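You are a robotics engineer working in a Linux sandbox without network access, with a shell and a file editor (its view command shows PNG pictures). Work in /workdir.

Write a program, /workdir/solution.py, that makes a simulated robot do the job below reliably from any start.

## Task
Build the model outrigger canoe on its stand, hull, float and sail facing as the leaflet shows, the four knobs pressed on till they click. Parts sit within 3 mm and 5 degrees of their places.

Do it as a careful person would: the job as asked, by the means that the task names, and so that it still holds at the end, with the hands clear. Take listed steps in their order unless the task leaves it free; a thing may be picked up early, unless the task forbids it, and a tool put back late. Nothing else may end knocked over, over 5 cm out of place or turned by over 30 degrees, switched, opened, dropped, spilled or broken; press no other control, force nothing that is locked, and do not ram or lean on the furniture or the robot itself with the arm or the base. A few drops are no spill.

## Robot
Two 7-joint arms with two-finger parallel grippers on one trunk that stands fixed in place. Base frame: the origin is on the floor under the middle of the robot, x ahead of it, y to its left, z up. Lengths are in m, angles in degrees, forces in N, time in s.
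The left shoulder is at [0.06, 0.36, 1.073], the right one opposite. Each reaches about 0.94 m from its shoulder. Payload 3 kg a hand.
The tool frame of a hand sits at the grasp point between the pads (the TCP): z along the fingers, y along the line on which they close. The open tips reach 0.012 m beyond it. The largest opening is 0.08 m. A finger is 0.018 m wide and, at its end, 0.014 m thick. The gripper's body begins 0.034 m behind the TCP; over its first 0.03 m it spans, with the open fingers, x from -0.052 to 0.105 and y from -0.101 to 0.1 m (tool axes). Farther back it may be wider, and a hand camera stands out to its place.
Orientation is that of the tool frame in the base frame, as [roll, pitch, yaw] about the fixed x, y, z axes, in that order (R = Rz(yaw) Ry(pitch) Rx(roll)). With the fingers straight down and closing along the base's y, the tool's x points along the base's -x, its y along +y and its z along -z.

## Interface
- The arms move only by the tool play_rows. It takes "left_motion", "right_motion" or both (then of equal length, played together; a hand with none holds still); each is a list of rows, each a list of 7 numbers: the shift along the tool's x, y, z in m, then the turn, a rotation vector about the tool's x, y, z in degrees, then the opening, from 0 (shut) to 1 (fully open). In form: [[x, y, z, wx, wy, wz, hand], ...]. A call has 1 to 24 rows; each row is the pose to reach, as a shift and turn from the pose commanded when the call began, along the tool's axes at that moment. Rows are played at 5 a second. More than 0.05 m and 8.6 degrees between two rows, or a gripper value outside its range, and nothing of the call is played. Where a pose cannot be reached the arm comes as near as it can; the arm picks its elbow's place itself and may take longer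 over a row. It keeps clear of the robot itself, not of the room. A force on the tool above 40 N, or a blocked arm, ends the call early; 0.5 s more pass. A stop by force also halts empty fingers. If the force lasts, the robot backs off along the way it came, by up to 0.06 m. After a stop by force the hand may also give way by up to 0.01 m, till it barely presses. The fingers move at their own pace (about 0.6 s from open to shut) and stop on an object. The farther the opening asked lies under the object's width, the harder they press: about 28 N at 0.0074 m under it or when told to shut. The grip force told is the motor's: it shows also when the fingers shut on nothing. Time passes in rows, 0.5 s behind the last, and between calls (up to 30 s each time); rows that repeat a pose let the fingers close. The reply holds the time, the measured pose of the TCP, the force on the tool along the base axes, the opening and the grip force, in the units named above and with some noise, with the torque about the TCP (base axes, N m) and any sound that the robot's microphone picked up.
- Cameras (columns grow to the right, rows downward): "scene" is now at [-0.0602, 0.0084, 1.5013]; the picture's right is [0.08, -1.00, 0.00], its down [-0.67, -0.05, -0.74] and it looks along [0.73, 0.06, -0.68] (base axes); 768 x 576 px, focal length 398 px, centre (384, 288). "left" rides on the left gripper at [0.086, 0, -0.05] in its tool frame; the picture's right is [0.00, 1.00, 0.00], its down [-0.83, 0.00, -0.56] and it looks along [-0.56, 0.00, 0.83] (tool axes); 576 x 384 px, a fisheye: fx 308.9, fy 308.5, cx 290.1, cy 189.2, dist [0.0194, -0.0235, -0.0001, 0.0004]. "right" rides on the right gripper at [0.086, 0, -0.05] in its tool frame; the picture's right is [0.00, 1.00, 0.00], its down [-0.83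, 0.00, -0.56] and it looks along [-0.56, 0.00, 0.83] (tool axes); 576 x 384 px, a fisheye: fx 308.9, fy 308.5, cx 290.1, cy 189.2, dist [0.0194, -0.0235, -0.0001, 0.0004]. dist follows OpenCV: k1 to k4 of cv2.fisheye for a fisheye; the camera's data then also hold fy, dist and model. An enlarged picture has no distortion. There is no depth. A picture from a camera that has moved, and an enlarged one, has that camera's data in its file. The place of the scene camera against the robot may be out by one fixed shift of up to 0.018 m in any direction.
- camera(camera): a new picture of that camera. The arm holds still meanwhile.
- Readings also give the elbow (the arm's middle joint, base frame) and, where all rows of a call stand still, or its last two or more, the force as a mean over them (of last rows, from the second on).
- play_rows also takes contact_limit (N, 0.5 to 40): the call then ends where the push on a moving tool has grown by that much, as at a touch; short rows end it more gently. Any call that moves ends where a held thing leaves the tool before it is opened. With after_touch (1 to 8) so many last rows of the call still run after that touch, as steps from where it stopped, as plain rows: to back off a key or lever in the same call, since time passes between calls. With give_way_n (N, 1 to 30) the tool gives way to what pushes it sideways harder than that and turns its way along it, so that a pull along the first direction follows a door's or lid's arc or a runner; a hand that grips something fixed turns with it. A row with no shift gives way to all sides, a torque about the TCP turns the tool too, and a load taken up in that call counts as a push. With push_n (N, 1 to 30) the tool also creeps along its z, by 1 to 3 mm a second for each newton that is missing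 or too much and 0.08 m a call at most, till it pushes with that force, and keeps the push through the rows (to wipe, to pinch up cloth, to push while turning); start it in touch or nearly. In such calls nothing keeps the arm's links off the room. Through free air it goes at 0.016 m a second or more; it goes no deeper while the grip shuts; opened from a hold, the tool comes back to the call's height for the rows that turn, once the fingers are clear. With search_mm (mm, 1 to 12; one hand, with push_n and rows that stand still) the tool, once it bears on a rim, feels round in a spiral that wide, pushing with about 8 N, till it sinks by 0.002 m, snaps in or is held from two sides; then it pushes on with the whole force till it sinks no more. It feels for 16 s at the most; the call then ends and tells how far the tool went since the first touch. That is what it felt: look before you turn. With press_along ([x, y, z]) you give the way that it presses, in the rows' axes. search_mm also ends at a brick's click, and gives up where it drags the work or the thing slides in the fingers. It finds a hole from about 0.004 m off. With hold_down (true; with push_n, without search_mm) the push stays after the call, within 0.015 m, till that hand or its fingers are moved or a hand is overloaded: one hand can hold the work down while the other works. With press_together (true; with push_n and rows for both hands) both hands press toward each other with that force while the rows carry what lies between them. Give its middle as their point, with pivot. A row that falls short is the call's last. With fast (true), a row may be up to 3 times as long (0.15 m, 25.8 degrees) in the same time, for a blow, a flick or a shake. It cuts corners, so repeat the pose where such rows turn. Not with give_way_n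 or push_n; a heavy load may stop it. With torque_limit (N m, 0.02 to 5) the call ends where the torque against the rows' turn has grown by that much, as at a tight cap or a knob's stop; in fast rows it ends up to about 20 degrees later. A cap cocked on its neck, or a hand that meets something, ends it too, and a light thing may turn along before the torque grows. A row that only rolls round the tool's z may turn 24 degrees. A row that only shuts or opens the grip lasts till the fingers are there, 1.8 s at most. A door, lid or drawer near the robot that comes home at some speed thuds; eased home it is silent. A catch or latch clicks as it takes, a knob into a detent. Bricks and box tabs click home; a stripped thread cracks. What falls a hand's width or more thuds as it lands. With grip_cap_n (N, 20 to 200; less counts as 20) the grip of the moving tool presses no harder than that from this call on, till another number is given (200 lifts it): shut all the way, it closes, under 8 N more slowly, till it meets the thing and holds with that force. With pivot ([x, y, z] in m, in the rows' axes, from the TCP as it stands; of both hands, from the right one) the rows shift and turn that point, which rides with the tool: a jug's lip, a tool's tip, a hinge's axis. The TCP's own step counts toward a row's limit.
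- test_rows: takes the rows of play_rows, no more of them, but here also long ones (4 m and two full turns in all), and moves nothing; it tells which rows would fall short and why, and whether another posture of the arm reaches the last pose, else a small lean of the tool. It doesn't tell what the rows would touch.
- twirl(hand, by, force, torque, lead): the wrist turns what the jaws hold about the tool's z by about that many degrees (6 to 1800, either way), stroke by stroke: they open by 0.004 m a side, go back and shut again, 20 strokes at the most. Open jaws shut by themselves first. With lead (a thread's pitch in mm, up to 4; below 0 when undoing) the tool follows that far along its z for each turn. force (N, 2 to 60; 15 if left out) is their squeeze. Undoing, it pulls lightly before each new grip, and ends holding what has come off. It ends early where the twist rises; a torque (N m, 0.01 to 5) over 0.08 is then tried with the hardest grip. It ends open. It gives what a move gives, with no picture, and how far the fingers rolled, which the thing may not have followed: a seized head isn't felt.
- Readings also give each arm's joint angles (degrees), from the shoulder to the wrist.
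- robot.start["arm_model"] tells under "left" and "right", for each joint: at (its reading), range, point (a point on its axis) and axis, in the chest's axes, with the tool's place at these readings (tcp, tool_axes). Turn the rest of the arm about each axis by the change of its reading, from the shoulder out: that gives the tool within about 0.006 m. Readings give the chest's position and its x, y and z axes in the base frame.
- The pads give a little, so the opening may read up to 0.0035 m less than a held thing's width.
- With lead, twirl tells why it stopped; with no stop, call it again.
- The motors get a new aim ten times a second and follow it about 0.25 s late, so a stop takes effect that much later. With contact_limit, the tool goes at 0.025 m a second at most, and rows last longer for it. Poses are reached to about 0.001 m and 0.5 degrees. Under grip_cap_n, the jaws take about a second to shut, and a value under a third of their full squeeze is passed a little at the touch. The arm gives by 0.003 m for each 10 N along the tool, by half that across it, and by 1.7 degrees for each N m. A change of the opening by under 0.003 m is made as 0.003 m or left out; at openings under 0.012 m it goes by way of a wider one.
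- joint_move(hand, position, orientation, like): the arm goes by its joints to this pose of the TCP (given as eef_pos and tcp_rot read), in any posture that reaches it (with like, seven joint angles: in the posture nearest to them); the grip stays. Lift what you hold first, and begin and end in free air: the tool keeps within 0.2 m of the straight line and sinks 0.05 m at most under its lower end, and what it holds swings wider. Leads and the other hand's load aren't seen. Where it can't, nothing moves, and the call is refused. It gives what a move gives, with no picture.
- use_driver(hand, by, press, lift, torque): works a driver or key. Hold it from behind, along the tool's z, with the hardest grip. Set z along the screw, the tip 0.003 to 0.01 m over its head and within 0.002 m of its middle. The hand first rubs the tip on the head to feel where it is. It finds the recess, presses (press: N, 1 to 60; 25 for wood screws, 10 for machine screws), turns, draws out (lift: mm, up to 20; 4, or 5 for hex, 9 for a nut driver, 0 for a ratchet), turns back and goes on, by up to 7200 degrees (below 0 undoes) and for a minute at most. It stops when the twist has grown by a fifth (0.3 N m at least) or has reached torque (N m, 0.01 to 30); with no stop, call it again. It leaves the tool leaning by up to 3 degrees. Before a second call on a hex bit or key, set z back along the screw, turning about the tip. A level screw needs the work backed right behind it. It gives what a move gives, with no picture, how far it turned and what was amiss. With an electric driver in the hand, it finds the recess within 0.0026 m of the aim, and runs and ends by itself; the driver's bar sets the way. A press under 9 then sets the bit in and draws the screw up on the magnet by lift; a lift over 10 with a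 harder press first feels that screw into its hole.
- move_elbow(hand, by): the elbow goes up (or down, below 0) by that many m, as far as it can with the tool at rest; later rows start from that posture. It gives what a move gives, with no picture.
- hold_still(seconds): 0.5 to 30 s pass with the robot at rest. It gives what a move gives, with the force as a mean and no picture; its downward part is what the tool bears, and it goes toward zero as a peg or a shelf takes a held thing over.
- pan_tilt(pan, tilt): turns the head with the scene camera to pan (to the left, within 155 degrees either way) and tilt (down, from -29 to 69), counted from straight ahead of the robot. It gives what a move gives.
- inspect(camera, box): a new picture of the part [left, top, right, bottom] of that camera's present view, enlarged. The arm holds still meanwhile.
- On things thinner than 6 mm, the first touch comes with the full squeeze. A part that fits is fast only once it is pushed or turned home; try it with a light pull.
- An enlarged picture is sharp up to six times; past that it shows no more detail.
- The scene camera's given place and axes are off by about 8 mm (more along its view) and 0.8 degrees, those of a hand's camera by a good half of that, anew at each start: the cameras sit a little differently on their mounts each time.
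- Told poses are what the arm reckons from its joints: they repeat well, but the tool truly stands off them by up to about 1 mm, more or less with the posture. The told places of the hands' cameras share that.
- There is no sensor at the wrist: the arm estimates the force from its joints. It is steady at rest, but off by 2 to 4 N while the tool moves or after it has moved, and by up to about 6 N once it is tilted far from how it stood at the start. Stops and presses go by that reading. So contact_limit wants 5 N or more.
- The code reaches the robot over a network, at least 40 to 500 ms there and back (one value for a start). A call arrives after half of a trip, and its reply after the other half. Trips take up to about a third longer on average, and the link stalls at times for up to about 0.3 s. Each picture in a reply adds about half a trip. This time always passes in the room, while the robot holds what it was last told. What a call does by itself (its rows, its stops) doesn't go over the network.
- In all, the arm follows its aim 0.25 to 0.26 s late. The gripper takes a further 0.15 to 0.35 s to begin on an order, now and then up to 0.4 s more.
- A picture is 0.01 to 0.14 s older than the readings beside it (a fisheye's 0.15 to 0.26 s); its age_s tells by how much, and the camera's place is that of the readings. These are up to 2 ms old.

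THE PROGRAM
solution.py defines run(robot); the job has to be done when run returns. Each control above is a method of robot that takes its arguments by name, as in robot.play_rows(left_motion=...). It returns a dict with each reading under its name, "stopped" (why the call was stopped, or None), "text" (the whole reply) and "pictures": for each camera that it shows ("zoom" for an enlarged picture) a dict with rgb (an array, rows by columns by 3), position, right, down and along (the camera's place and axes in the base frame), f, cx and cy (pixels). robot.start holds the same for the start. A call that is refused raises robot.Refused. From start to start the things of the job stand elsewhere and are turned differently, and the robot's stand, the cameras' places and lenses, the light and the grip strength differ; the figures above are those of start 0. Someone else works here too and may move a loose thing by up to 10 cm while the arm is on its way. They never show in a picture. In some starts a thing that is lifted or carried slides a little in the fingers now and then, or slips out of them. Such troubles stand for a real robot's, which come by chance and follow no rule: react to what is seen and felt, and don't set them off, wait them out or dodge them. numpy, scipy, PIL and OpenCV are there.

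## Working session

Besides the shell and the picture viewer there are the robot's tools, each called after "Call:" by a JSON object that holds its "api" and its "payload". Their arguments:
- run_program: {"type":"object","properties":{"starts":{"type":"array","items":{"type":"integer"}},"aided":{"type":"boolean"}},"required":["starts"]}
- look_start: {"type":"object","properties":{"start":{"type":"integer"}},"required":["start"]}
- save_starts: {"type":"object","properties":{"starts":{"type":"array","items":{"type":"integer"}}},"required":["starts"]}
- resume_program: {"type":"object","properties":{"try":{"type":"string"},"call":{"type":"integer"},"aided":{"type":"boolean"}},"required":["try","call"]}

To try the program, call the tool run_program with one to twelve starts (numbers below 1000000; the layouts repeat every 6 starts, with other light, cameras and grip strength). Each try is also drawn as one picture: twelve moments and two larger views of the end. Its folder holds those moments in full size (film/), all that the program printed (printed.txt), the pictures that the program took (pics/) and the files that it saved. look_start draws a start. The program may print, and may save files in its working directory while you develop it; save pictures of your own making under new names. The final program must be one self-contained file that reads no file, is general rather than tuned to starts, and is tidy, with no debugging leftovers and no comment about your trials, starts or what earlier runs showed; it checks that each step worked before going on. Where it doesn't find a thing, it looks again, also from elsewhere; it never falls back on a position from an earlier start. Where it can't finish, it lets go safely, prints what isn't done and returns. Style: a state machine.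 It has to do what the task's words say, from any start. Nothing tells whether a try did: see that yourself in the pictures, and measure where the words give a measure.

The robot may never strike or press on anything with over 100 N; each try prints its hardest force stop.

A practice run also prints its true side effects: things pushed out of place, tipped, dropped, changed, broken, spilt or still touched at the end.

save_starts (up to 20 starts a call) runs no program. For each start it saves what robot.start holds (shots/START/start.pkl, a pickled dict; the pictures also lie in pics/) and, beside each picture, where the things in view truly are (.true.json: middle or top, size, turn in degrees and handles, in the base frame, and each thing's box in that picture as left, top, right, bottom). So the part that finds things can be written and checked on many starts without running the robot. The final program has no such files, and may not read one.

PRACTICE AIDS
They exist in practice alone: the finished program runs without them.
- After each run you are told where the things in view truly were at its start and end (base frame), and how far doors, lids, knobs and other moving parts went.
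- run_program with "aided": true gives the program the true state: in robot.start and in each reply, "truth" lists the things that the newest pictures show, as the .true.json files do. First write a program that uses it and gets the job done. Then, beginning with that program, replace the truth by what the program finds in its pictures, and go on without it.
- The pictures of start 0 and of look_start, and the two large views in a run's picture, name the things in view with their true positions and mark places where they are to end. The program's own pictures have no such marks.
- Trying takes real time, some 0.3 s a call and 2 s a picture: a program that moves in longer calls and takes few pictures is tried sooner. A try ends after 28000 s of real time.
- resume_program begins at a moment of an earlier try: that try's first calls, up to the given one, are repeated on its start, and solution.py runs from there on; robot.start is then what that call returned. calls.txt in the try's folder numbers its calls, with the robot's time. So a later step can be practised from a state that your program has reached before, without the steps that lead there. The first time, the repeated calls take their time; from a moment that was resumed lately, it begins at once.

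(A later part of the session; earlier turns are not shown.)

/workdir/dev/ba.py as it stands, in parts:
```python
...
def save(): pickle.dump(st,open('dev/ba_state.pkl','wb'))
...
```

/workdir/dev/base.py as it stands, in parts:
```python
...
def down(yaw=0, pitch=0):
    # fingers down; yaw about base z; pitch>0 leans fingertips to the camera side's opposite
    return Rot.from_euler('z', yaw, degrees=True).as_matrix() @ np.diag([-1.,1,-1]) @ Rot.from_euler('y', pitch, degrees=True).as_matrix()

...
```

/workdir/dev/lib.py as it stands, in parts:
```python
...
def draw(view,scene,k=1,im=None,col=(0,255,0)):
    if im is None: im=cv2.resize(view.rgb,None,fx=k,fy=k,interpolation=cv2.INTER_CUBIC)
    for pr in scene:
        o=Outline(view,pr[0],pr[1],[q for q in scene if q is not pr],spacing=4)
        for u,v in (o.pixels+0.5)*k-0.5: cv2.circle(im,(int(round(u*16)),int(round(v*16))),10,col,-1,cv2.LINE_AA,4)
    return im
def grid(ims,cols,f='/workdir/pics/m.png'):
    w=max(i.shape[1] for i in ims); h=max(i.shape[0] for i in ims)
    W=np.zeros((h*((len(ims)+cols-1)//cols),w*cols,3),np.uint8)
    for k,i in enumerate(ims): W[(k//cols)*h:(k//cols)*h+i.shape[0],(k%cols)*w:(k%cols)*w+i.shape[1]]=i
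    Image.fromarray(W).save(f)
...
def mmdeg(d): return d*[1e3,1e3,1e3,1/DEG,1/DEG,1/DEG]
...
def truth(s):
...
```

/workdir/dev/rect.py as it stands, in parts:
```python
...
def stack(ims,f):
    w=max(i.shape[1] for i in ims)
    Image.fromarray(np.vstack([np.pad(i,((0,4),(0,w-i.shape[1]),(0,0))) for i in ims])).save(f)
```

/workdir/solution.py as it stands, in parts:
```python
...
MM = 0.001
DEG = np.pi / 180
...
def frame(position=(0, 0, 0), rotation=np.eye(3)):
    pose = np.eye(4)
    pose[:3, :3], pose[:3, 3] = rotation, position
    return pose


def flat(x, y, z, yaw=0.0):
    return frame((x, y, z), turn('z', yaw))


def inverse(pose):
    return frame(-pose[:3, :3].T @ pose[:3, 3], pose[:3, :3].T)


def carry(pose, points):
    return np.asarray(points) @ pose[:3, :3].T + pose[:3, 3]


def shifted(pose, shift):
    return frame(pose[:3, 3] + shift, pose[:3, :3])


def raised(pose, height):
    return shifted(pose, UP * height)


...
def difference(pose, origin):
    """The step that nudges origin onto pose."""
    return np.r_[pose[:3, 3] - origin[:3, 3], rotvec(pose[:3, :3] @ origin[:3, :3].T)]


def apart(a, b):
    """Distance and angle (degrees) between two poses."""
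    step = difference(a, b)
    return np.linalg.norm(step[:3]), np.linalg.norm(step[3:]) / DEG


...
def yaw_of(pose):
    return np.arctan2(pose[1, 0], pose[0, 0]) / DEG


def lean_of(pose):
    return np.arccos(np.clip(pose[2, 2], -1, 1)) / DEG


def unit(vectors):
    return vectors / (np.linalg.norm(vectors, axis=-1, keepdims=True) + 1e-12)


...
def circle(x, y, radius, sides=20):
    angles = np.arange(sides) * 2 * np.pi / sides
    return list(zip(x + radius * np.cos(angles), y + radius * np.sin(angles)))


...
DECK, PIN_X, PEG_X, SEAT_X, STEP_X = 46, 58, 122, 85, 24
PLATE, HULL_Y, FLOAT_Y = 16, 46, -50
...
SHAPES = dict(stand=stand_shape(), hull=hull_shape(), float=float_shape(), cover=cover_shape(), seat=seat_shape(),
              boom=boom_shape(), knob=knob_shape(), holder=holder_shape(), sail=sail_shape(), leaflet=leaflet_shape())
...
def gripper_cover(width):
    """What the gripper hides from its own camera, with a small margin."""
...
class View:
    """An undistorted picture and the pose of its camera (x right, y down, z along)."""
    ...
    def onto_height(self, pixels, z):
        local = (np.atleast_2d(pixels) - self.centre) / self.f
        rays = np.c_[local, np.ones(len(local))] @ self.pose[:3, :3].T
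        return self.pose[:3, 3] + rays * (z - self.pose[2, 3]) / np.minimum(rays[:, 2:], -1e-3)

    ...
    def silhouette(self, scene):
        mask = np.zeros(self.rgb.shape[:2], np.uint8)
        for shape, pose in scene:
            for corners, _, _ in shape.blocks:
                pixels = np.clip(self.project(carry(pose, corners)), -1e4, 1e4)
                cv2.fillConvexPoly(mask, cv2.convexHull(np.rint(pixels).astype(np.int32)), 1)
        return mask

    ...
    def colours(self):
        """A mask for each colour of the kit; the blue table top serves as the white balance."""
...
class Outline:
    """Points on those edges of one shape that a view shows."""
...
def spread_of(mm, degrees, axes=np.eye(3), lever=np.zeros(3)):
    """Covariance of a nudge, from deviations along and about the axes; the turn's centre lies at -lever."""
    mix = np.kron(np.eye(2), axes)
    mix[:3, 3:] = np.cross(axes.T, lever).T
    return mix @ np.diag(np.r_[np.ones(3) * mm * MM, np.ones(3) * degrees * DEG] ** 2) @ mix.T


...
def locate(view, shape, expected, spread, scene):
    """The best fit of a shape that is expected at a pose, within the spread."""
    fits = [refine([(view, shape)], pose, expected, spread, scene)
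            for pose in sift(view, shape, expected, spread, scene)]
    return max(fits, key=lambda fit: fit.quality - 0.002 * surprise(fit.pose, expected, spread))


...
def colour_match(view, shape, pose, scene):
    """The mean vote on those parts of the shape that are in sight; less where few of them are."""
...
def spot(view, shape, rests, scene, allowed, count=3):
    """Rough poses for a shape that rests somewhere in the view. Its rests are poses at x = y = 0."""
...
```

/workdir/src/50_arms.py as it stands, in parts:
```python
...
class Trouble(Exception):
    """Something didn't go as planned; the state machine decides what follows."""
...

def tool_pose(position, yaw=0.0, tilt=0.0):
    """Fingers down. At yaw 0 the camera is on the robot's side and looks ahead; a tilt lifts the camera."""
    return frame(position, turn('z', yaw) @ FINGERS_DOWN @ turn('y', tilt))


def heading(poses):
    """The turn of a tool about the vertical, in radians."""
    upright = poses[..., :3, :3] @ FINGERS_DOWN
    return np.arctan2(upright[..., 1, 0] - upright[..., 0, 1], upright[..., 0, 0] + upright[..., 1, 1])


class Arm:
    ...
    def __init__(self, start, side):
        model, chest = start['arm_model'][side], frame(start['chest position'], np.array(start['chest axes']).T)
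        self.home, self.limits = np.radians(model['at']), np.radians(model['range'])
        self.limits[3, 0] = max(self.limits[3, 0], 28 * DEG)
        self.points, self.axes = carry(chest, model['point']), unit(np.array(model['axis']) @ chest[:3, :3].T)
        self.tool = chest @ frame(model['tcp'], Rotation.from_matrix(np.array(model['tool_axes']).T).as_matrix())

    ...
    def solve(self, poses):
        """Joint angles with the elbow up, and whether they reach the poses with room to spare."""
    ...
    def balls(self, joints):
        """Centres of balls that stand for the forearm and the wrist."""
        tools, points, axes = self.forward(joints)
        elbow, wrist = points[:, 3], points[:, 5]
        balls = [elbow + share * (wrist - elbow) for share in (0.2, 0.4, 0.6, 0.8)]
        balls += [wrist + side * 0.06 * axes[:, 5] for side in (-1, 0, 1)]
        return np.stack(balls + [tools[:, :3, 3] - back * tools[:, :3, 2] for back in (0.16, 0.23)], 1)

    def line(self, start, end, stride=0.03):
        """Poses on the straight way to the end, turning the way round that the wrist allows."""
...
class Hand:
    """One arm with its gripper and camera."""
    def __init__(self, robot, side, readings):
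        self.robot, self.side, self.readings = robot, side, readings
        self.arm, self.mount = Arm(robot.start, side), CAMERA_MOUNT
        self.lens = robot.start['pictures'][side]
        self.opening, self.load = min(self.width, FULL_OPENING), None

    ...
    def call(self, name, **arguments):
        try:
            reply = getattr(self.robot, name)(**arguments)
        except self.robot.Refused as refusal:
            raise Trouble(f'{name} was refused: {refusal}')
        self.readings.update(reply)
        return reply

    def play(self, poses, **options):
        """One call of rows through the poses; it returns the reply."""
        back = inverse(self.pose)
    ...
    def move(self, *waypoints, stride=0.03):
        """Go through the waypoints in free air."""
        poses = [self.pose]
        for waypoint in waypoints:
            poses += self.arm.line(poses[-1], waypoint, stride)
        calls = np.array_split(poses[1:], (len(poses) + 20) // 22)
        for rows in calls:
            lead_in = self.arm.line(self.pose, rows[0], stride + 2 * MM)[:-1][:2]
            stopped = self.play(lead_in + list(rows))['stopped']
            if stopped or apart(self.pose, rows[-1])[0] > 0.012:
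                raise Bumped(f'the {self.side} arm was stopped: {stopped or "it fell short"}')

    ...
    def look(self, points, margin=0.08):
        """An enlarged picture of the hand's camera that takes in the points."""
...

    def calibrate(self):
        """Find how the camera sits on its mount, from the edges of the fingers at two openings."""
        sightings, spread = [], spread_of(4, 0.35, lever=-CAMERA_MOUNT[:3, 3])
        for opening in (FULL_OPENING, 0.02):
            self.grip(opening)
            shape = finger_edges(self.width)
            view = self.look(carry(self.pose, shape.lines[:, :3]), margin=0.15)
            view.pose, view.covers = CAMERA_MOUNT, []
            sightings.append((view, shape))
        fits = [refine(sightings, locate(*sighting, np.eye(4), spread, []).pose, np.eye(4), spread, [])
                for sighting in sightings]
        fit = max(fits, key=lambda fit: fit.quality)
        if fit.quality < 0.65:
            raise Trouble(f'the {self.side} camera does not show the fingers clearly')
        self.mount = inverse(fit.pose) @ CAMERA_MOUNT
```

```bash
cd /workdir && cat > src/60_room.py <<'E'
# -------------------------------------------- the leaflet, the room and plans

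@dataclass(eq=False)
class Step:
    """A part's place on its base, and how far it slides into that place."""
    name: str
    kind: str
    base: str
    place: tuple
    depth: float

    def goal(self, bases, twist=0.0):
        x, y, z, yaw = self.place
        pose = bases[self.base] @ flat(x * MM, y * MM, z * MM, yaw)
        if self.kind == 'boom':
            near, far = (carry(bases[kind], np.array([x, 0, z]) * MM) for kind in ('float', 'hull'))
            along = unit(far - near)
            across = unit(np.cross(pose[:3, 2], along))
            pose = frame((near + far) / 2, np.c_[along, across, np.cross(along, across)])
        return pose @ flat(0, 0, 0, twist)


ENDS = (('bow', 1), ('stern', -1))
STEPS = [Step('hull', 'hull', 'stand', (0, HULL_Y, PLATE, 0), 7 * MM),
         Step('float', 'float', 'stand', (0, FLOAT_Y, PLATE, 0), 7 * MM),
         *(Step(f'{end} cover', 'cover', 'hull', (side * (PEG_X + 26), 0, DECK, 90 - 90 * side), 11 * MM)
           for end, side in ENDS),
         *(Step(f'{end} seat', 'seat', 'hull', (side * SEAT_X, 0, DECK - 10.5, 0), 10.5 * MM) for end, side in ENDS),
         *(Step(f'{end} boom', 'boom', 'hull', (side * PIN_X, -48, DECK, 90), 18 * MM) for end, side in ENDS),
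         *(Step(f'{end} knob of the {base}', 'knob', base, (side * PIN_X, 0, DECK + 10, 0), 8 * MM)
           for base in ('hull', 'float') for end, side in ENDS),
         Step('sail', 'sail', 'hull', (STEP_X, 0, DECK - 25, 0), 25 * MM)]
KIT = dict(stand=1, hull=1, leaflet=1, holder=1, sail=1, float=1, cover=2, seat=2, boom=2, knob=4)
TWISTS = dict(seat=(0, 180), boom=(0, 180), knob=range(0, 360, 30))

# Where the tool point goes in a part's frame (mm), the tool's yaw there, the width it grips and how poor that is.
GRIPS = dict(
    stand=[((0, FLOAT_Y, 29.3), yaw, 33, 0) for yaw in (0, 180)],
    hull=[((x, 0, 38), yaw, 48, abs(x) / 10) for x in (0, -15, 15) for yaw in (0, 180)],
    float=[((x, 0, 24), yaw, 24, abs(x) / 30) for x in (0, -15, 15, 28, -78, -88) for yaw in (0, 180)],
    cover=[((40, 0, 34), 0, 8, 0), ((40, 0, 34), 180, 8, 4), ((-39, 0, 13.5), 0, 41, 3), ((-39, 0, 13.5), 180, 41, 3)],
    seat=[((0, 0, 24), yaw, 48, 0) for yaw in (0, 180)] + [((0, 0, 20), yaw, 22, 2) for yaw in (90, 270)],
    boom=[((x, 0, 13.5), yaw, 14, abs(x) / 25) for x in range(-60, 61, 12) for yaw in (0, 180)],
    knob=[((0, 0, 13.5), yaw, 16, 0) for yaw in range(0, 360, 30)],
    sail=[((0, 0, 216), yaw, 12, 0) for yaw in range(0, 360, 30)])
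TILTS = (0, 8, -8, 16, -16, 24, -24, 32, 40)
SPARE_TO_GRIP, SPARE_TO_RELEASE = 12 * MM, 7 * MM


def grip_in_part(point, yaw, tilt):
    """A tilted tool keeps the fingertips' lowest corner as high as an upright one does."""
    pose = tool_pose(np.array(point) * MM, yaw, tilt)
    rise = 12 * (np.cos(tilt * DEG) - 1) + 9 * abs(np.sin(tilt * DEG))
    return shifted(pose, np.r_[-6 * pose[:2, 2], rise] * MM)


def gripper_boxes(opening):
    """Rows of (low corner, high corner, room to leave) in the tool frame."""
    gap = opening / MM / 2
    boxes = [(-25, -102, -46, 25, 102, -34, 3), (-32, -102, -100, 32, 102, -45, 3), (-53, -19, -90, -25, 19, -43, 3),
             (68, -17, -80, 106, 17, -39, 3), (25, -17, -100, 70, 17, -52, 3), (-48, -48, -160, 48, 48, -100, 5)]
    for side in (-1, 1):
        for x, near, far, low, high, room in ((9, 0, 14.5, -6, 12, 0.7), (10.5, 8, 22, -15, -6, 1), (12, 3, 27, -34, -15, 2)):
            y = sorted((side * (gap + near), side * (gap + far)))
            boxes.append((-x, y[0], low, x, y[1], high, room))
    return np.array(boxes) * MM


@dataclass(eq=False)
class Thing:
    kind: str
    pose: np.ndarray
    step: Step = None

    @property
    def shape(self):
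        return SHAPES[self.kind]

    @property
    def middle(self):
        return carry(self.pose, self.shape.middle)

    @property
    def corners(self):
        return carry(self.pose, self.shape.corners)

    @property
    def cloud(self):
        return carry(self.pose, self.shape.cloud)


@dataclass
class Load:
    thing: Thing
    in_tool: np.ndarray
    width: float


@dataclass
class Plan:
    """Which hand takes a thing how, and which of the offered goals it serves."""
    hand: Hand
    grip: np.ndarray
    width: float
    goal: int
    cost: float


class Room:
    """The table with the things on it, and the room that they leave for the arms."""

    def __init__(self):
        self.things = []
        self.height, self.front, self.right, self.left = 0.74, None, -np.inf, None

    def all(self, kind):
        return [thing for thing in self.things if thing.kind == kind]

    def the(self, kind):
        if not self.all(kind):
            raise Lost(f'the {kind} is not in sight')
        return self.all(kind)[0]

    def others(self, *things):
        return [thing for thing in self.things if thing not in things]

    def scene(self, *but):
        return [(thing.shape, thing.pose) for thing in self.others(*but)]

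    def shift(self, thing, pose):
        """Give a thing a new pose; what is built on it goes along."""
        change = pose @ inverse(thing.pose)
        for other in self.others(thing):
            if other.step and (other.step.base == thing.kind or thing.kind == 'stand'):
                other.pose = change @ other.pose
        thing.pose = pose

    def room_for(self, poses, boxes, points):
        """Per pose: the distance of these boxes from the table, the wall and the points, less the room to leave."""
        corners = np.stack([boxes[:, index] for index in itertools.product((0, 3), (1, 4), (2, 5))], 1)
        rooms = []
        for pose in poses:
            placed = carry(pose, corners)
            low, high = placed.min((0, 1)) - 0.02, placed.max((0, 1)) + 0.02
            local = carry(inverse(pose), points[np.all((points > low) & (points < high), 1)])[:, None]
            gaps = np.maximum(np.maximum(boxes[:, :3] - local, local - boxes[:, 3:6]), 0)
            distance = np.minimum(np.sqrt(np.einsum('pbi,pbi->pb', gaps, gaps).min(0, initial=0.02 ** 2)),
                                  np.minimum(placed[..., 2].min(1) - self.height, low[1] - self.right))
            rooms.append(distance - boxes[:, 6])
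        return np.array(rooms)

    def arm_fits(self, hand, poses, points):
        joints, reached = hand.arm.solve(np.array(poses))
        tall = points[points[:, 2] > self.height + 0.06]
        if not reached.all() or not len(tall):
            return reached.all()
        return cKDTree(tall).query(hand.arm.balls(joints), distance_upper_bound=0.1)[0].min() > 0.068

    def approach(self, hand, pose, opening, points, height):
        """What it costs to come straight down on this pose; None where the arm can't."""
        poses = [raised(pose, rise) for rise in np.linspace(0, height, 4)]
        room = self.room_for(poses, gripper_boxes(opening), points)
        if room.min() < 0 or not self.arm_fits(hand, poses, points):
            return None
        return 2 * max(0, 1 - room[:, :6].min() / (8 * MM))

    def plan(self, hands, thing, goals, around=None, around_goal=None, depth=0.0):
        """The best way to take a thing and bring it to one of the goals (None: just to take it)."""
        around = self.things if around is None else around
        here = np.concatenate([other.cloud for other in around])
        there = np.concatenate([other.cloud for other in around_goal or around if other is not thing])
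        grips = [(grip_in_part(point, yaw, tilt), width * MM, cost + abs(tilt) / 10)
                 for point, yaw, width, cost in GRIPS[thing.kind] for tilt in TILTS]
        options, tools = [], np.array([grip[0] for grip in grips])
        for hand in hands:
            picks, can_pick = hand.arm.solve(thing.pose @ tools)
            usable = np.flatnonzero(can_pick)
            for number, goal in enumerate(goals if len(usable) else []):
                places, can_place = hand.arm.solve((thing.pose if goal is None else goal) @ tools[usable])
                strain = (np.abs(picks[usable, 6]) + np.abs(places[:, 6])) / 4 + (places[:, 3] < 45 * DEG)
                options += [(grips[index][2] + extra, hand, index, number)
                            for index, extra in zip(usable[can_place], strain[can_place])]
        best, taking = None, {}
        for cost, hand, index, number in sorted(options, key=lambda option: option[0]):
            if best and cost >= best.cost:
                break
            grip, width, _ = grips[index]
            if (hand, index) not in taking:
                taking[hand, index] = self.approach(hand, thing.pose @ grip, width + SPARE_TO_GRIP, here, 0.045)
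            extras = [taking[hand, index]]
            if extras[0] is not None and goals[number] is not None:
                extras.append(self.approach(hand, goals[number] @ grip, width + SPARE_TO_RELEASE, there, depth + 0.03))
            if None not in extras and (best is None or cost + sum(extras) < best.cost):
                best = Plan(hand, grip, width, number, cost + sum(extras))
        return best

    def route(self, hand, target):
        """Waypoints to the target: up, across as low as there is room, and down."""
        start, load = hand.pose, hand.load
        points = np.concatenate([np.zeros((0, 3))] + [thing.cloud for thing in self.others(load and load.thing)])
        boxes = gripper_boxes(hand.width)

        def rooms(poses):
            room = self.room_for(poses, boxes, points).min(1)
            if load:
                box = np.r_[load.thing.shape.low, load.thing.shape.high, 0][None]
                room = np.minimum(room, self.room_for(np.array(poses) @ load.in_tool, box, points)[:, 0])
            return room

        ends = (start, target)
        for height in max(start[2, 3], target[2, 3]) + np.r_[0:0.12:0.015, 0.12:0.36:0.04]:
            tops = [raised(end, height - end[2, 3]) for end in ends]
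            climbs = [pose for end, top in zip(ends, tops) for pose in hand.arm.line(end, top, 0.015)[:-1]]
            if climbs and self.room_for(climbs, boxes, points).min() < -1.5 * MM:
                continue
            wanted = min(0.012, rooms(tops).min() - MM) if height > self.height + 0.12 else 0.008
            for pulls in ((0, 0), (0.08, 0), (0, 0.08), (0.08, 0.08), (0.18, 0.18)):
                backs = [shifted(top, (-pull, 0, 0)) for top, pull in zip(tops, pulls)]
                ways = [tops[0], *backs, tops[1]]
                poses = [pose for a, b in zip(ways, ways[1:]) for pose in hand.arm.line(a, b, 0.02)]
                if wanted > 0 and rooms(poses).min() >= wanted and self.arm_fits(hand, poses[2:], points):
                    return ways + [target]
        raise Trouble(f'there is no free way for the {hand.side} hand')


E
python3 - <<'E'
s=open('/workdir/src/50_arms.py').read()
s=s.replace('''def tool_pose(''','''class Lost(Trouble):
    pass


def tool_pose(''',1)
s=s.replace('''        self.readings.update(reply)
        return reply
''','''        self.readings.update(reply)
        if self.load:
            self.load.thing.pose = self.pose @ self.load.in_tool
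        return reply
''')
s=s.replace('''        for waypoint in waypoints:
            poses += self.arm.line(poses[-1], waypoint, stride)
        calls = np.array_split(poses[1:], (len(poses) + 20) // 22)
        for rows in calls:
''','''        for waypoint in waypoints:
            if not np.allclose(waypoint, poses[-1]):
                poses += self.arm.line(poses[-1], waypoint, stride)
        for first in range(1, len(poses), 20):
            rows = poses[first:first + 20]
''')
s=s.replace("lead_in + list(rows)","lead_in + rows")
open('/workdir/src/50_arms.py','w').write(s)
E
cat > src/70_sight.py <<'E'
# ------------------------------------------------------------ finding things

ROUGH = dict(stand=(5, 2), hull=(5, 2), float=(6, 2), leaflet=(12, 3), sail=(4, 4))


def sight(view, thing, spread, scene):
    fit = locate(view, thing.shape, thing.pose, spread, scene)
    fit.colour = colour_match(view, thing.shape, fit.pose, scene)
    return fit


def convincing(fit):
    return fit.quality > 0.5 and fit.colour > 0.4 and fit.quality + fit.colour > 1.2


def on_table(kind, mm=None, degrees=None):
    """How far a thing that stands on the table may be off after a rough look."""
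    mm, degrees = ROUGH.get(kind, (4, 5)) if mm is None else (mm, degrees)
    lean = 1.5 if kind == 'sail' else 0.3
    return spread_of([mm, mm, 1.5], [lean, lean, degrees])


def search(room, view, kind):
    """The best match in the view for one more thing of this kind, or None."""
    shape, scene = SHAPES[kind], room.scene()
    taken = cKDTree(np.concatenate([[(9, 9, 9)]] + [thing.cloud for thing in room.things]))

    def allowed(poses):
        middles = poses[:, :3, :3] @ shape.middle + poses[:, :3, 3]
        usable = (middles[:, 0] > room.front) & (middles[:, 1] > room.right) & (middles[:, 1] < room.left)
        if kind == 'leaflet':
            return usable & (poses[:, 0, 1] > 0.8) & (middles[:, 0] < 1.3)
        if room.all('leaflet'):
            local = carry(inverse(room.the('leaflet').pose), middles)
            usable &= (local[:, 1] < -0.1) | (np.abs(local[:, 0]) > 0.22)
        return usable & (middles[:, 0] < 1.08) & (taken.query(middles, distance_upper_bound=0.02)[0] > 0.012)

    if kind == 'sail':
        poses = [holder.pose @ flat(0, 0, 7.5 * MM, yaw) for holder in room.all('holder') for yaw in (0, 90, 180, 270)]
    else:
        poses = spot(view, shape, [flat(0, 0, room.height)], scene, allowed)
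    if kind in ('stand', 'hull'):
        poses += [pose @ flat(0, 0, 0, 180) for pose in poses[:1]]
    spread = on_table(kind) if kind == 'sail' else on_table(kind, 3 + 30 * shape.radius, 5)
    fits = [sight(view, Thing(kind, pose), spread, scene) for pose in poses]
    fits = [fit for fit in fits if convincing(fit) or (kind == 'leaflet' and fit.colour > 0.4)]
    return max(fits, key=merit, default=None)


def merit(fit):
    return fit.quality + fit.colour + 0.1 * np.log(fit.points + 1)


def measure_table(room, views):
    """The edges of the table top. The wall stands at its right edge."""
    points = []
    for view in views:
        top = view.colours['table'] & (view.silhouette(view.covers) == 0)
        top = cv2.morphologyEx(top.astype(np.uint8), cv2.MORPH_OPEN, np.ones((9, 9)))
        _, labels, sizes, _ = cv2.connectedComponentsWithStats(top)
        if len(sizes) < 2:
            raise Lost('the table is not in sight')
        pixels = np.argwhere(labels == 1 + sizes[1:, cv2.CC_STAT_AREA].argmax())[::5, ::-1]
        points.append(view.onto_height(pixels, room.height))
    points = np.concatenate(points)
    points = points[points[:, 0] < 1.0]
    room.front, room.right = np.percentile(points[:, :2], 0.2, axis=0)
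    room.left = np.percentile(points[:, 1], 99.8)


E
cat > src/80_job.py <<'E'
# --------------------------------------------------------- the state machine

REST = dict(left=(0.42, 0.42, 1.05), right=(0.42, -0.33, 1.05))
LOOKOUTS = [dict(left=(0.47, 0.27, 1.12), right=(0.45, -0.2, 1.12)),
            dict(left=(0.62, 0.36, 1.1), right=(0.58, -0.08, 1.1)),
            dict(left=(0.6, 0.12, 1.1), right=(0.56, -0.34, 1.1))]
HALVES = dict(left=(-0.12, 0.62), right=(-0.52, 0.25))
HOVER = 4 * MM


def say(*words):
    print(*words, flush=True)


class Job:
    """Each state is a method that returns the next state."""

    def __init__(self, robot):
        readings = dict(robot.start)
        self.hands = {side: Hand(robot, side, readings) for side in ('left', 'right')}
        self.room = Room()
        self.stand_home = self.work_place = None
        self.hand = self.thing = self.step = self.plan = self.goals = None

    def run(self):
        state = self.calibrate
        while state:
            try:
                state = state()
            except Trouble as trouble:
                say('trouble:', trouble)
                state = None

    # ---- helpers

    def travel(self, hand, target):
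        hand.move(*self.room.route(hand, target), stride=0.02 if hand.load else 0.04)

    def rest(self, hand):
        if not hand.load and apart(hand.pose, tool_pose(REST[hand.side]))[0] > 0.02:
            self.travel(hand, tool_pose(REST[hand.side]))

    def other(self, hand):
        return self.hands['left' if hand.side == 'right' else 'right']

    def find(self, view, thing, spread):
        """Update a thing's pose from the view; it has to be about where it is expected."""
        fit = sight(view, thing, spread, self.room.scene(thing))
        if not convincing(fit):
            raise Lost(f'the {thing.kind} is not where it was')
        self.room.shift(thing, fit.pose)
        return fit

    def bases(self):
        return {kind: self.room.the(kind).pose for kind in ('stand', 'hull', 'float')}

    def goal(self):
        return self.step.goal(self.bases(), TWISTS.get(self.step.kind, (0,))[self.plan.goal])

    def canoe(self, stand, steps):
        """The canoe as it will be after these steps, on a stand at this pose."""
        bases = dict(stand=stand)
        for step in STEPS[:2]:
            bases[step.kind] = step.goal(bases)
        return [Thing('stand', stand)] + [Thing(step.kind, step.goal(bases), step) for step in steps]

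    def grasp(self, thing, make_plan):
        """Look at the thing from close by and grip it; the plan is made anew for the pose that is seen."""
        plan = make_plan()
        for _ in range(3):
            hand = plan.hand
            self.rest(self.other(hand))
            hand.opening = plan.width + SPARE_TO_GRIP
            self.travel(hand, raised(thing.pose @ plan.grip, 0.045))
            self.find(hand.look(thing.corners, 0.15), thing, on_table(thing.kind))
            plan = make_plan()
            distance, angle = apart(raised(thing.pose @ plan.grip, 0.045), hand.pose)
            if plan.hand is hand and distance < 0.02 and angle < 20:
                break
        else:
            raise Trouble(f'no grip on the {thing.kind} holds up at a closer look')
        hand.opening = plan.width + SPARE_TO_GRIP
        hand.move(raised(thing.pose @ plan.grip, 0.025))
        self.find(hand.look(thing.corners, 0.12), thing, on_table(thing.kind, 1, 1))
        hand.move(raised(thing.pose @ plan.grip, 0.012), stride=0.012)
        hand.move(thing.pose @ plan.grip, stride=0.006)
        seen = inverse(hand.pose) @ thing.pose
        hand.grip(0)
        if abs(hand.width - plan.width + 1 * MM) > 2.5 * MM:
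            raise Lost(f'the fingers shut on {hand.width / MM:.0f} mm, not on the {thing.kind}')
        in_tool = inverse(plan.grip)
        in_tool[[0, 2], 3] = seen[[0, 2], 3]
        hand.load = Load(thing, in_tool, hand.width)
        return plan

    def release(self, hand):
        hand.load, width = None, hand.width
        hand.grip(width + SPARE_TO_RELEASE + MM)

    def find_load(self, view, hand, slack=1.0):
        """Update how the load lies in the fingers: it slides along the pads and swings between them."""
        thing, axes = hand.load.thing, hand.pose[:3, :3]
        lever = thing.pose[:3, 3] - hand.pose[:3, 3]
        fits = []
        for mm, degrees in (((slack, 0.4, slack), (0.6, 1.5 * slack, 1)), ((5, 0.7, 5), (2, 10, 3))):
            fits.append(sight(view, thing, spread_of(mm, degrees, axes, lever), self.room.scene(thing)))
            if fits[0].quality > 0.7:
                break
        fit = max(fits, key=lambda fit: fit.quality + fit.colour)
        if not convincing(fit):
            raise Lost(f'the {thing.kind} is not seen in the fingers')
        thing.pose, hand.load.in_tool = fit.pose, inverse(hand.pose) @ fit.pose

    def look_at_joint(self, mm, lean=0.3):
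        """One picture that shows the load and its place; returns how far the load is off that place."""
        hand, step = self.hand, self.step
        around = np.array(list(itertools.product((-1, 1), repeat=3))) * (0.035, 0.035, 0)
        joint = carry(self.goal(), (-0.026 * (step.kind == 'cover'), 0, step.depth))
        view = hand.look(np.r_[self.thing.corners, joint + around * (4 if step.base == 'stand' else 1)])
        self.find_load(view, hand)
        for kind in ('hull', 'float') if step.kind == 'boom' else (step.base,):
            self.find(view, self.room.the(kind), spread_of([mm, mm, min(mm, 1.5)], [lean, lean, mm / 2]))
        return difference(self.thing.pose, self.goal())

    def lower_to(self, height, **options):
        """Bring the load to this height over its place. The arm is most exact at the end of a vertical move."""
        hand = self.hand
        target = raised(self.goal(), height) @ inverse(hand.load.in_tool)
        above = raised(target, max(2.5 * MM, min(hand.pose[2, 3] - target[2, 3], 8 * MM)))
        return hand.play(hand.arm.line(hand.pose, above, 0.01) + hand.arm.line(above, target, 3 * MM), **options)

    # ---- states

    def calibrate(self):
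        for side, hand in self.hands.items():
            hand.move(tool_pose(LOOKOUTS[0][side]), stride=0.04)
            hand.calibrate()
        return self.survey

    def survey(self):
        """Find all things, from further lookouts where some are missing."""
        room = self.room
        for lookout in LOOKOUTS:
            views = []
            for side, hand in self.hands.items():
                hand.opening = 0.0
                self.travel(hand, tool_pose(lookout[side]))
                hand.grip(0)
                views.append(hand.look([(x, y, room.height) for x in (0.5, 1.0) for y in HALVES[side]], 0))
            if room.front is None:
                measure_table(room, views)
            for kind, count in KIT.items():
                while len(room.all(kind)) < count:
                    fits = [fit for fit in (search(room, view, kind) for view in views) if fit]
                    if not fits:
                        break
                    room.things.append(Thing(kind, max(fits, key=merit).pose))
            if len(room.things) == sum(KIT.values()):
                break
        if self.stand_home is None:
            self.stand_home = room.the('stand').pose
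        return self.choose

    def choose(self):
        done = [thing.step for thing in self.room.things]
        self.step = next((step for step in STEPS if step not in done), None)
        if self.step is None:
            return self.return_stand
        return self.make_room if self.work_place is None else self.pick

    def make_room(self):
        """The far cradle is out of reach, so the stand is to come near; what is in its way is set aside."""
        room = self.room
        self.work_place = flat(room.front + 0.1, 0.06, room.height, -92)
        return self.pick

    def pick(self):
        room, step = self.room, self.step
        hands, around_goal = list(self.hands.values()), None
        if step.kind == 'hull' and apart(room.the('stand').pose, self.work_place)[0] > 0.03:
            hands, bases = [self.hands['right']], dict(stand=self.work_place)
            around_goal = room.others(room.the('stand')) + [Thing('stand', self.work_place)]
        else:
            bases = self.bases()
        goals = [step.goal(bases, twist) for twist in TWISTS.get(step.kind, (0,))]

        def make_plan():
            plan = room.plan(hands, self.thing, goals, None, around_goal, step.depth)
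            if plan is None:
                raise Trouble(f'no grip serves the {step.name}')
            return plan

        loose = [thing for thing in room.all(step.kind) if not thing.step]
        plans = [(room.plan(hands, thing, goals, None, around_goal, step.depth), thing) for thing in loose]
        plans = [(plan.cost, index) for index, (plan, _) in enumerate(plans) if plan]
        if not plans:
            raise Trouble(f'no grip serves the {step.name}')
        self.thing = loose[min(plans)[1]]
        self.plan = self.grasp(self.thing, make_plan)
        self.hand = self.plan.hand
        self.hand.move(raised(self.hand.pose, 0.04 if step.kind == 'sail' else 0.02), stride=0.008)
        return self.draw_stand if around_goal else self.bring

    def draw_stand(self):
        """While one hand holds the hull aside, the other slides the stand to where the hull lay."""
        room, hand, stand = self.room, self.other(self.hand), self.room.the('stand')
        aside = flat(room.front + 0.08, -0.3, room.height + 0.035, -90)
        self.travel(self.hand, aside @ inverse(self.hand.load.in_tool))

        def make_plan():
            plan = room.plan([hand], stand, [self.work_place])
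            if plan is None:
                raise Trouble('no grip serves the stand')
            return plan

        self.grasp(stand, make_plan)
        target = self.work_place @ inverse(hand.load.in_tool)
        hand.move(raised(target, hand.pose[2, 3] - target[2, 3]), stride=0.01)
        self.release(hand)
        hand.move(raised(hand.pose, 0.1))
        self.find(hand.look(stand.corners), stand, on_table('stand'))
        self.rest(hand)
        return self.bring

    def bring(self):
        hand, step = self.hand, self.step
        self.travel(hand, raised(self.goal(), step.depth + 0.025) @ inverse(hand.load.in_tool))
        self.look_at_joint(2.5)
        return self.align

    def align(self):
        for _ in range(5):
            self.lower_to(self.step.depth + HOVER)
            miss = self.look_at_joint(0.8)
            say('  miss', miss[:3] / MM, miss[3:] / DEG)
            if np.linalg.norm(miss[:2]) < 0.35 * MM and np.linalg.norm(miss[3:]) < 0.6 * DEG:
                break
        return self.enter

    def enter(self):
        self.lower_to(self.step.depth - 3.5 * MM)
        miss = self.look_at_joint(0.8, 1.5)
        say('  entered', miss[:3] / MM, miss[3:] / DEG, self.hand.force, lean_of(self.room.the(self.step.base).pose))
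        return self.seat

    def seat(self):
        hand = self.hand
        goal = self.goal()
        drop = self.thing.pose[2, 3] - goal[2, 3]
        if self.step.kind == 'knob':
            reply = hand.play(hand.arm.line(hand.pose, raised(hand.pose, -drop - 0.012), 2 * MM), contact_limit=25)
            say(reply['text'])
        else:
            hand.play(hand.arm.line(hand.pose, raised(hand.pose, -drop), 3 * MM), contact_limit=6)
        say('  seated', hand.force, (self.thing.pose[2, 3] - goal[2, 3]) / MM)
        self.release(hand)
        hand.move(raised(hand.pose, 0.04), stride=0.01)
        return self.check

    def check(self):
        thing = self.thing
        thing.pose = self.goal()
        view = self.hand.look(thing.corners, 0.3)
        self.find(view, self.room.the(self.step.base), on_table('hull', 1, 0.5))
        thing.pose = self.goal()
        self.find(view, thing, spread_of([1, 1, 2], [1, 1, 1]))
        miss = difference(thing.pose, self.goal())
        say(self.step.name, 'sits', miss[:3] / MM, miss[3:] / DEG)
        thing.step = self.step
        return self.choose

    def return_stand(self):
        for hand in self.hands.values():
            self.rest(hand)
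        return None


def run(robot):
    Job(robot).run()
E
cat > dev/hooks.py <<'E'
# ======== development hooks (not part of the final program) ========
import pickle, time, traceback
from PIL import Image
np.set_printoptions(precision=2,suppress=True,linewidth=170)
_LOG=open('log.txt','w',buffering=1); _N=dict(call=0,view=0,job=None,last=None)
def _log(*a): print(*a,file=_LOG)
def _mm(d): return (d*[1e3,1e3,1e3,1/DEG,1/DEG,1/DEG]).round(2)
_say=say
def say(*w):
    _log('SAY',*w)
    if not str(w[0]).startswith(' '): _say(*w)
_call=Hand.call
def _c(self,name,**kw):
    r=_call(self,name,**kw); _N['call']+=1
    if name!='inspect':
        m=kw.get(self.side+'_motion'); t=r['text']; extra=[l for l in t.split('\n') if not l.startswith(('left_','right_','time_s','chest','head pan','left j','right j'))]
        _log(f"c{_N['call']} {r['time_s']} {name} {self.side[0]}",len(m) if m else '',{k:v for k,v in kw.items() if 'motion' not in k} or '',(self.pose[:3,3]*1e3).round(1),'yaw %.0f'%(heading(self.pose)/DEG),'F',self.force,'w %.1f'%(self.width*1e3),'j3 %.0f j7 %.0f ey %.2f'%(*(self.joints[[2,6]]/DEG),r[self.side+'_elbow'][1]),r['stopped'] or '',' | '.join(extra))
    return r
Hand.call=_c
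def _flush():
    v=_N['last']
    if v is None: return
    _N['last']=None; im=v.rgb.copy()
    for kind,pose,scene,_ in v.fits:
        for u,w in Outline(v,SHAPES[kind],pose,scene,4).pixels: cv2.circle(im,(int(u*16),int(w*16)),8,(0,255,0),-1,cv2.LINE_AA,4)
    Image.fromarray(im).save('v%03d.jpg'%v.n,quality=88)
    pickle.dump(dict(png=cv2.imencode('.png',v.rgb)[1],f=v.f,cx=v.centre[0]+.5,cy=v.centre[1]+.5,pose=v.pose,tcp=v.tcp,width=v.width,side=v.side,things=v.things,fits=[(k,p,e) for k,p,s,e in v.fits],call=v.call),open('v%03d.pkl'%v.n,'wb'))
_look=Hand.look
def _l(self,*a,**k):
    _flush(); v=_look(self,*a,**k); _N['view']+=1; v.n=_N['view']; v.fits=[]; v.tcp=self.pose; v.width=self.width; v.side=self.side; v.call=_N['call']; _N['last']=v
    v.things=[(t.kind,t.pose,t.step and t.step.name) for t in _N['job'].room.things]; _log(f"c{_N['call']} view {v.n} {self.side} f={v.f:.0f}"); return v
Hand.look=_l
_sight=sight
def sight(view,thing,spread,scene):
    f=_sight(view,thing,spread,scene); view.fits.append((thing.kind,f.pose,scene,(thing.pose,spread)))
    if _N['job'].state_name not in('survey',): _log(f'   fit {thing.kind} q {f.quality:.2f} c {f.colour:.2f} n {f.points:.0f} d',_mm(difference(f.pose,thing.pose)),'sd',_mm(np.sqrt(np.diag(f.spread))))
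    return f
sight=sight
def _wrap(name):
    fn=getattr(Job,name)
    def w(self):
        self.state_name=name; _log(f"== {name} {self.step.name if self.step else ''} (call {_N['call']}, {time.process_time():.0f}s cpu)")
        pickle.dump(_snapshot(self),open(f"s{_N['call']:04d}_{name}.pkl",'wb'))
        r=fn(self)
        if name=='survey':
            for t in self.room.things: _log('   ',t.kind,(t.middle*1e3).round(),round(yaw_of(t.pose)),round(lean_of(t.pose)),t.step and t.step.name)
            _log('    table',self.room.height,self.room.front,self.room.right,self.room.left)
        return r
    w.__name__=name; setattr(Job,name,w)
import inspect as _insp
_src=[n for n,f in vars(Job).items() if callable(f)]
for _n in _src[_src.index('calibrate'):]: _wrap(_n)
def _snapshot(job):
    def enc(x):
        if isinstance(x,Hand): return ('H',x.side)
        if isinstance(x,Step): return ('S',STEPS.index(x))
        if isinstance(x,Thing): return ('T',job.room.things.index(x)) if x in job.room.things else None
        if isinstance(x,Plan): return ('P',{k:enc(v) for k,v in vars(x).items()})
        if isinstance(x,Load): return ('L',{k:enc(v) for k,v in vars(x).items()})
        return ('V',x)
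    return dict(things=[{k:enc(v) for k,v in vars(t).items()} for t in job.room.things],room={k:v for k,v in vars(job.room).items() if k!='things'},
        job={k:enc(v) for k,v in vars(job).items() if k not in('hands','room')},hands={s:dict(mount=enc(h.mount),opening=enc(h.opening),load=enc(h.load)) for s,h in job.hands.items()},
        start={k:v for k,v in _N['start'].items() if k in('arm_model','chest position','chest axes')},lens={s:{k:(v if k!='rgb' else np.zeros(v.shape[:2]+(0,))) for k,v in h.lens.items()} for s,h in job.hands.items()},call=_N['call'],
        readings={k:v for k,v in job.hands['left'].readings.items() if k.startswith(('left','right'))})
def _restore(job,snap):
    def dec(e):
        if e is None: return None
        t,x=e
        return job.hands[x] if t=='H' else STEPS[x] if t=='S' else job.room.things[x] if t=='T' else Plan(**{k:dec(v) for k,v in x.items()}) if t=='P' else Load(**{k:dec(v) for k,v in x.items()}) if t=='L' else x
    vars(job.room).update(snap['room']); job.room.things=[Thing(**{k:dec(v) for k,v in t.items()}) for t in snap['things']]
    for k,v in snap['job'].items(): setattr(job,k,dec(v))
    for s,d in snap['hands'].items():
        for k,v in d.items(): setattr(job.hands[s],k,dec(v))
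_RESUME=None
def run(robot):
    snap=None
    if _RESUME:
        import base64; snap=pickle.loads(base64.b64decode(_RESUME))
        robot.start.update(snap['start']); robot.start['pictures']=snap['lens']; _N['call']=snap['call']
    _N['start']=robot.start; job=_N['job']=Job(robot); job.state_name=''
    if snap:
        _restore(job,snap); job.calibrate=getattr(job,job.state_name)
    try: job.run()
    except Exception: _log(traceback.format_exc()); raise
    finally: _flush()
E
cat > dev/build.py <<'E'
"""build.py [final] | [resume snapshot.pkl] [extra files]"""
import glob,sys,base64
text=''.join(open(f).read() for f in sorted(glob.glob('/workdir/src/*.py'))).rstrip()+'\n'
args=sys.argv[1:]
if args[:1]!=['final']:
    text+='\n\n'+open('/workdir/dev/hooks.py').read()
    for a in args:
        if a.endswith('.pkl'): text+='\n_RESUME=%r\n'%base64.b64encode(open(a,'rb').read())
        else: text+='\n\n'+open(a).read()
open('/workdir/solution.py','w').write(text); compile(text,'solution.py','exec'); print(text.count('\n'),'lines')
E
python3 dev/build.py && cat > /tmp/a.py <<'E'
import sys; sys.path.insert(0,'/workdir/dev')
from lib import *
room=Room(); vs=[]
for s in('left','right'):
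    d=load(f'runs/009_start0/{s}_survey.pkl'); vs.append(View(d['pic'],d['pose'],[(gripper_cover(d['width']),d['tcp'])]))
measure_table(room,vs); print(room.front,room.right,room.left); t=time.time(); tr=truth(0)
for kind,count in KIT.items():
    while len(room.all(kind))<count:
        fits=[f for f in (search(room,v,kind) for v in vs) if f]
        if not fits: print('missing',kind); break
        f=max(fits,key=merit); room.things.append(Thing(kind,f.pose))
        print(kind,[(round(g.quality,2),round(g.colour,2),int(g.points)) for g in fits],min((mmdeg(difference(f.pose,q)).round(1).tolist() for k,q in tr if k==kind),key=lambda d:abs(d[0])+abs(d[1])))
print(time.time()-t); grid([draw(v,room.scene(),1.3) for v in vs],2)
E
python3 /tmp/a.py
```

```text
1503 lines
0.5222653696306425 -0.5359344083354943 0.6886107061884184
stand [(np.float64(0.66), 0.95, 273)] [2.5, 0.2, -1.0, -0.1, -0.1, 0.5]
hull [(np.float64(0.86), 0.89, 253), (np.float64(0.82), 0.9, 262)] [1.0, -0.4, -1.4, 0.1, -0.3, -0.3]
leaflet [(np.float64(0.41), 0.45, 62), (np.float64(0.69), 0.46, 100)] [6.9, 10.8, -0.5, 0.0, -0.3, -3.8]
holder [(np.float64(0.66), 0.99, 53), (np.float64(0.74), 0.99, 71)] [1.7, -0.2, 0.1, -0.0, -0.1, 90.6]
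missing sail
float [(np.float64(0.82), 0.97, 24), (np.float64(0.84), 0.81, 64)] [1.5, -0.8, 0.3, 0.0, 0.0, 0.4]
cover [(np.float64(0.86), 0.94, 45), (np.float64(0.83), 0.97, 49)] [1.7, 0.1, 0.5, 0.1, -0.1, 0.7]
cover [(np.float64(0.86), 0.94, 45)] [1.7, -0.6, -1.3, -0.1, -0.1, -0.2]
seat [(np.float64(0.85), 1.0, 28)] [-0.3, -0.4, 0.0, 0.0, 0.0, 0.5]
seat [(np.float64(0.68), 1.0, 27)] [0.2, 0.2, -0.4, 0.1, -0.0, 1.9]
boom [(np.float64(0.94), 1.0, 45), (np.float64(0.94), 1.0, 39)] [-0.5, -1.1, -0.5, -0.0, 0.1, -0.7]
boom [(np.float64(0.91), 0.99, 51), (np.float64(0.94), 1.0, 39)] [2.5, 0.2, -0.1, 0.0, -0.0, -0.3]
knob [(np.float64(0.78), 0.92, 13), (np.float64(0.76), 0.99, 15)] [1.4, -0.4, -0.0, 0.0, -0.0, -46.8]
knob [(np.float64(0.78), 0.92, 13), (np.float64(0.8), 0.98, 15)] [2.0, -0.1, -0.0, 0.0, -0.0, -79.1]
knob [(np.float64(0.78), 0.92, 13), (np.float64(0.8), 0.98, 14)] [2.0, -0.2, -0.1, -0.0, -0.0, 6.0]
knob [(np.float64(0.78), 0.92, 13), (np.float64(0.83), 0.95, 14)] [2.1, -0.1, -0.2, 0.0, -0.0, 28.5]
8.691221714019775
```

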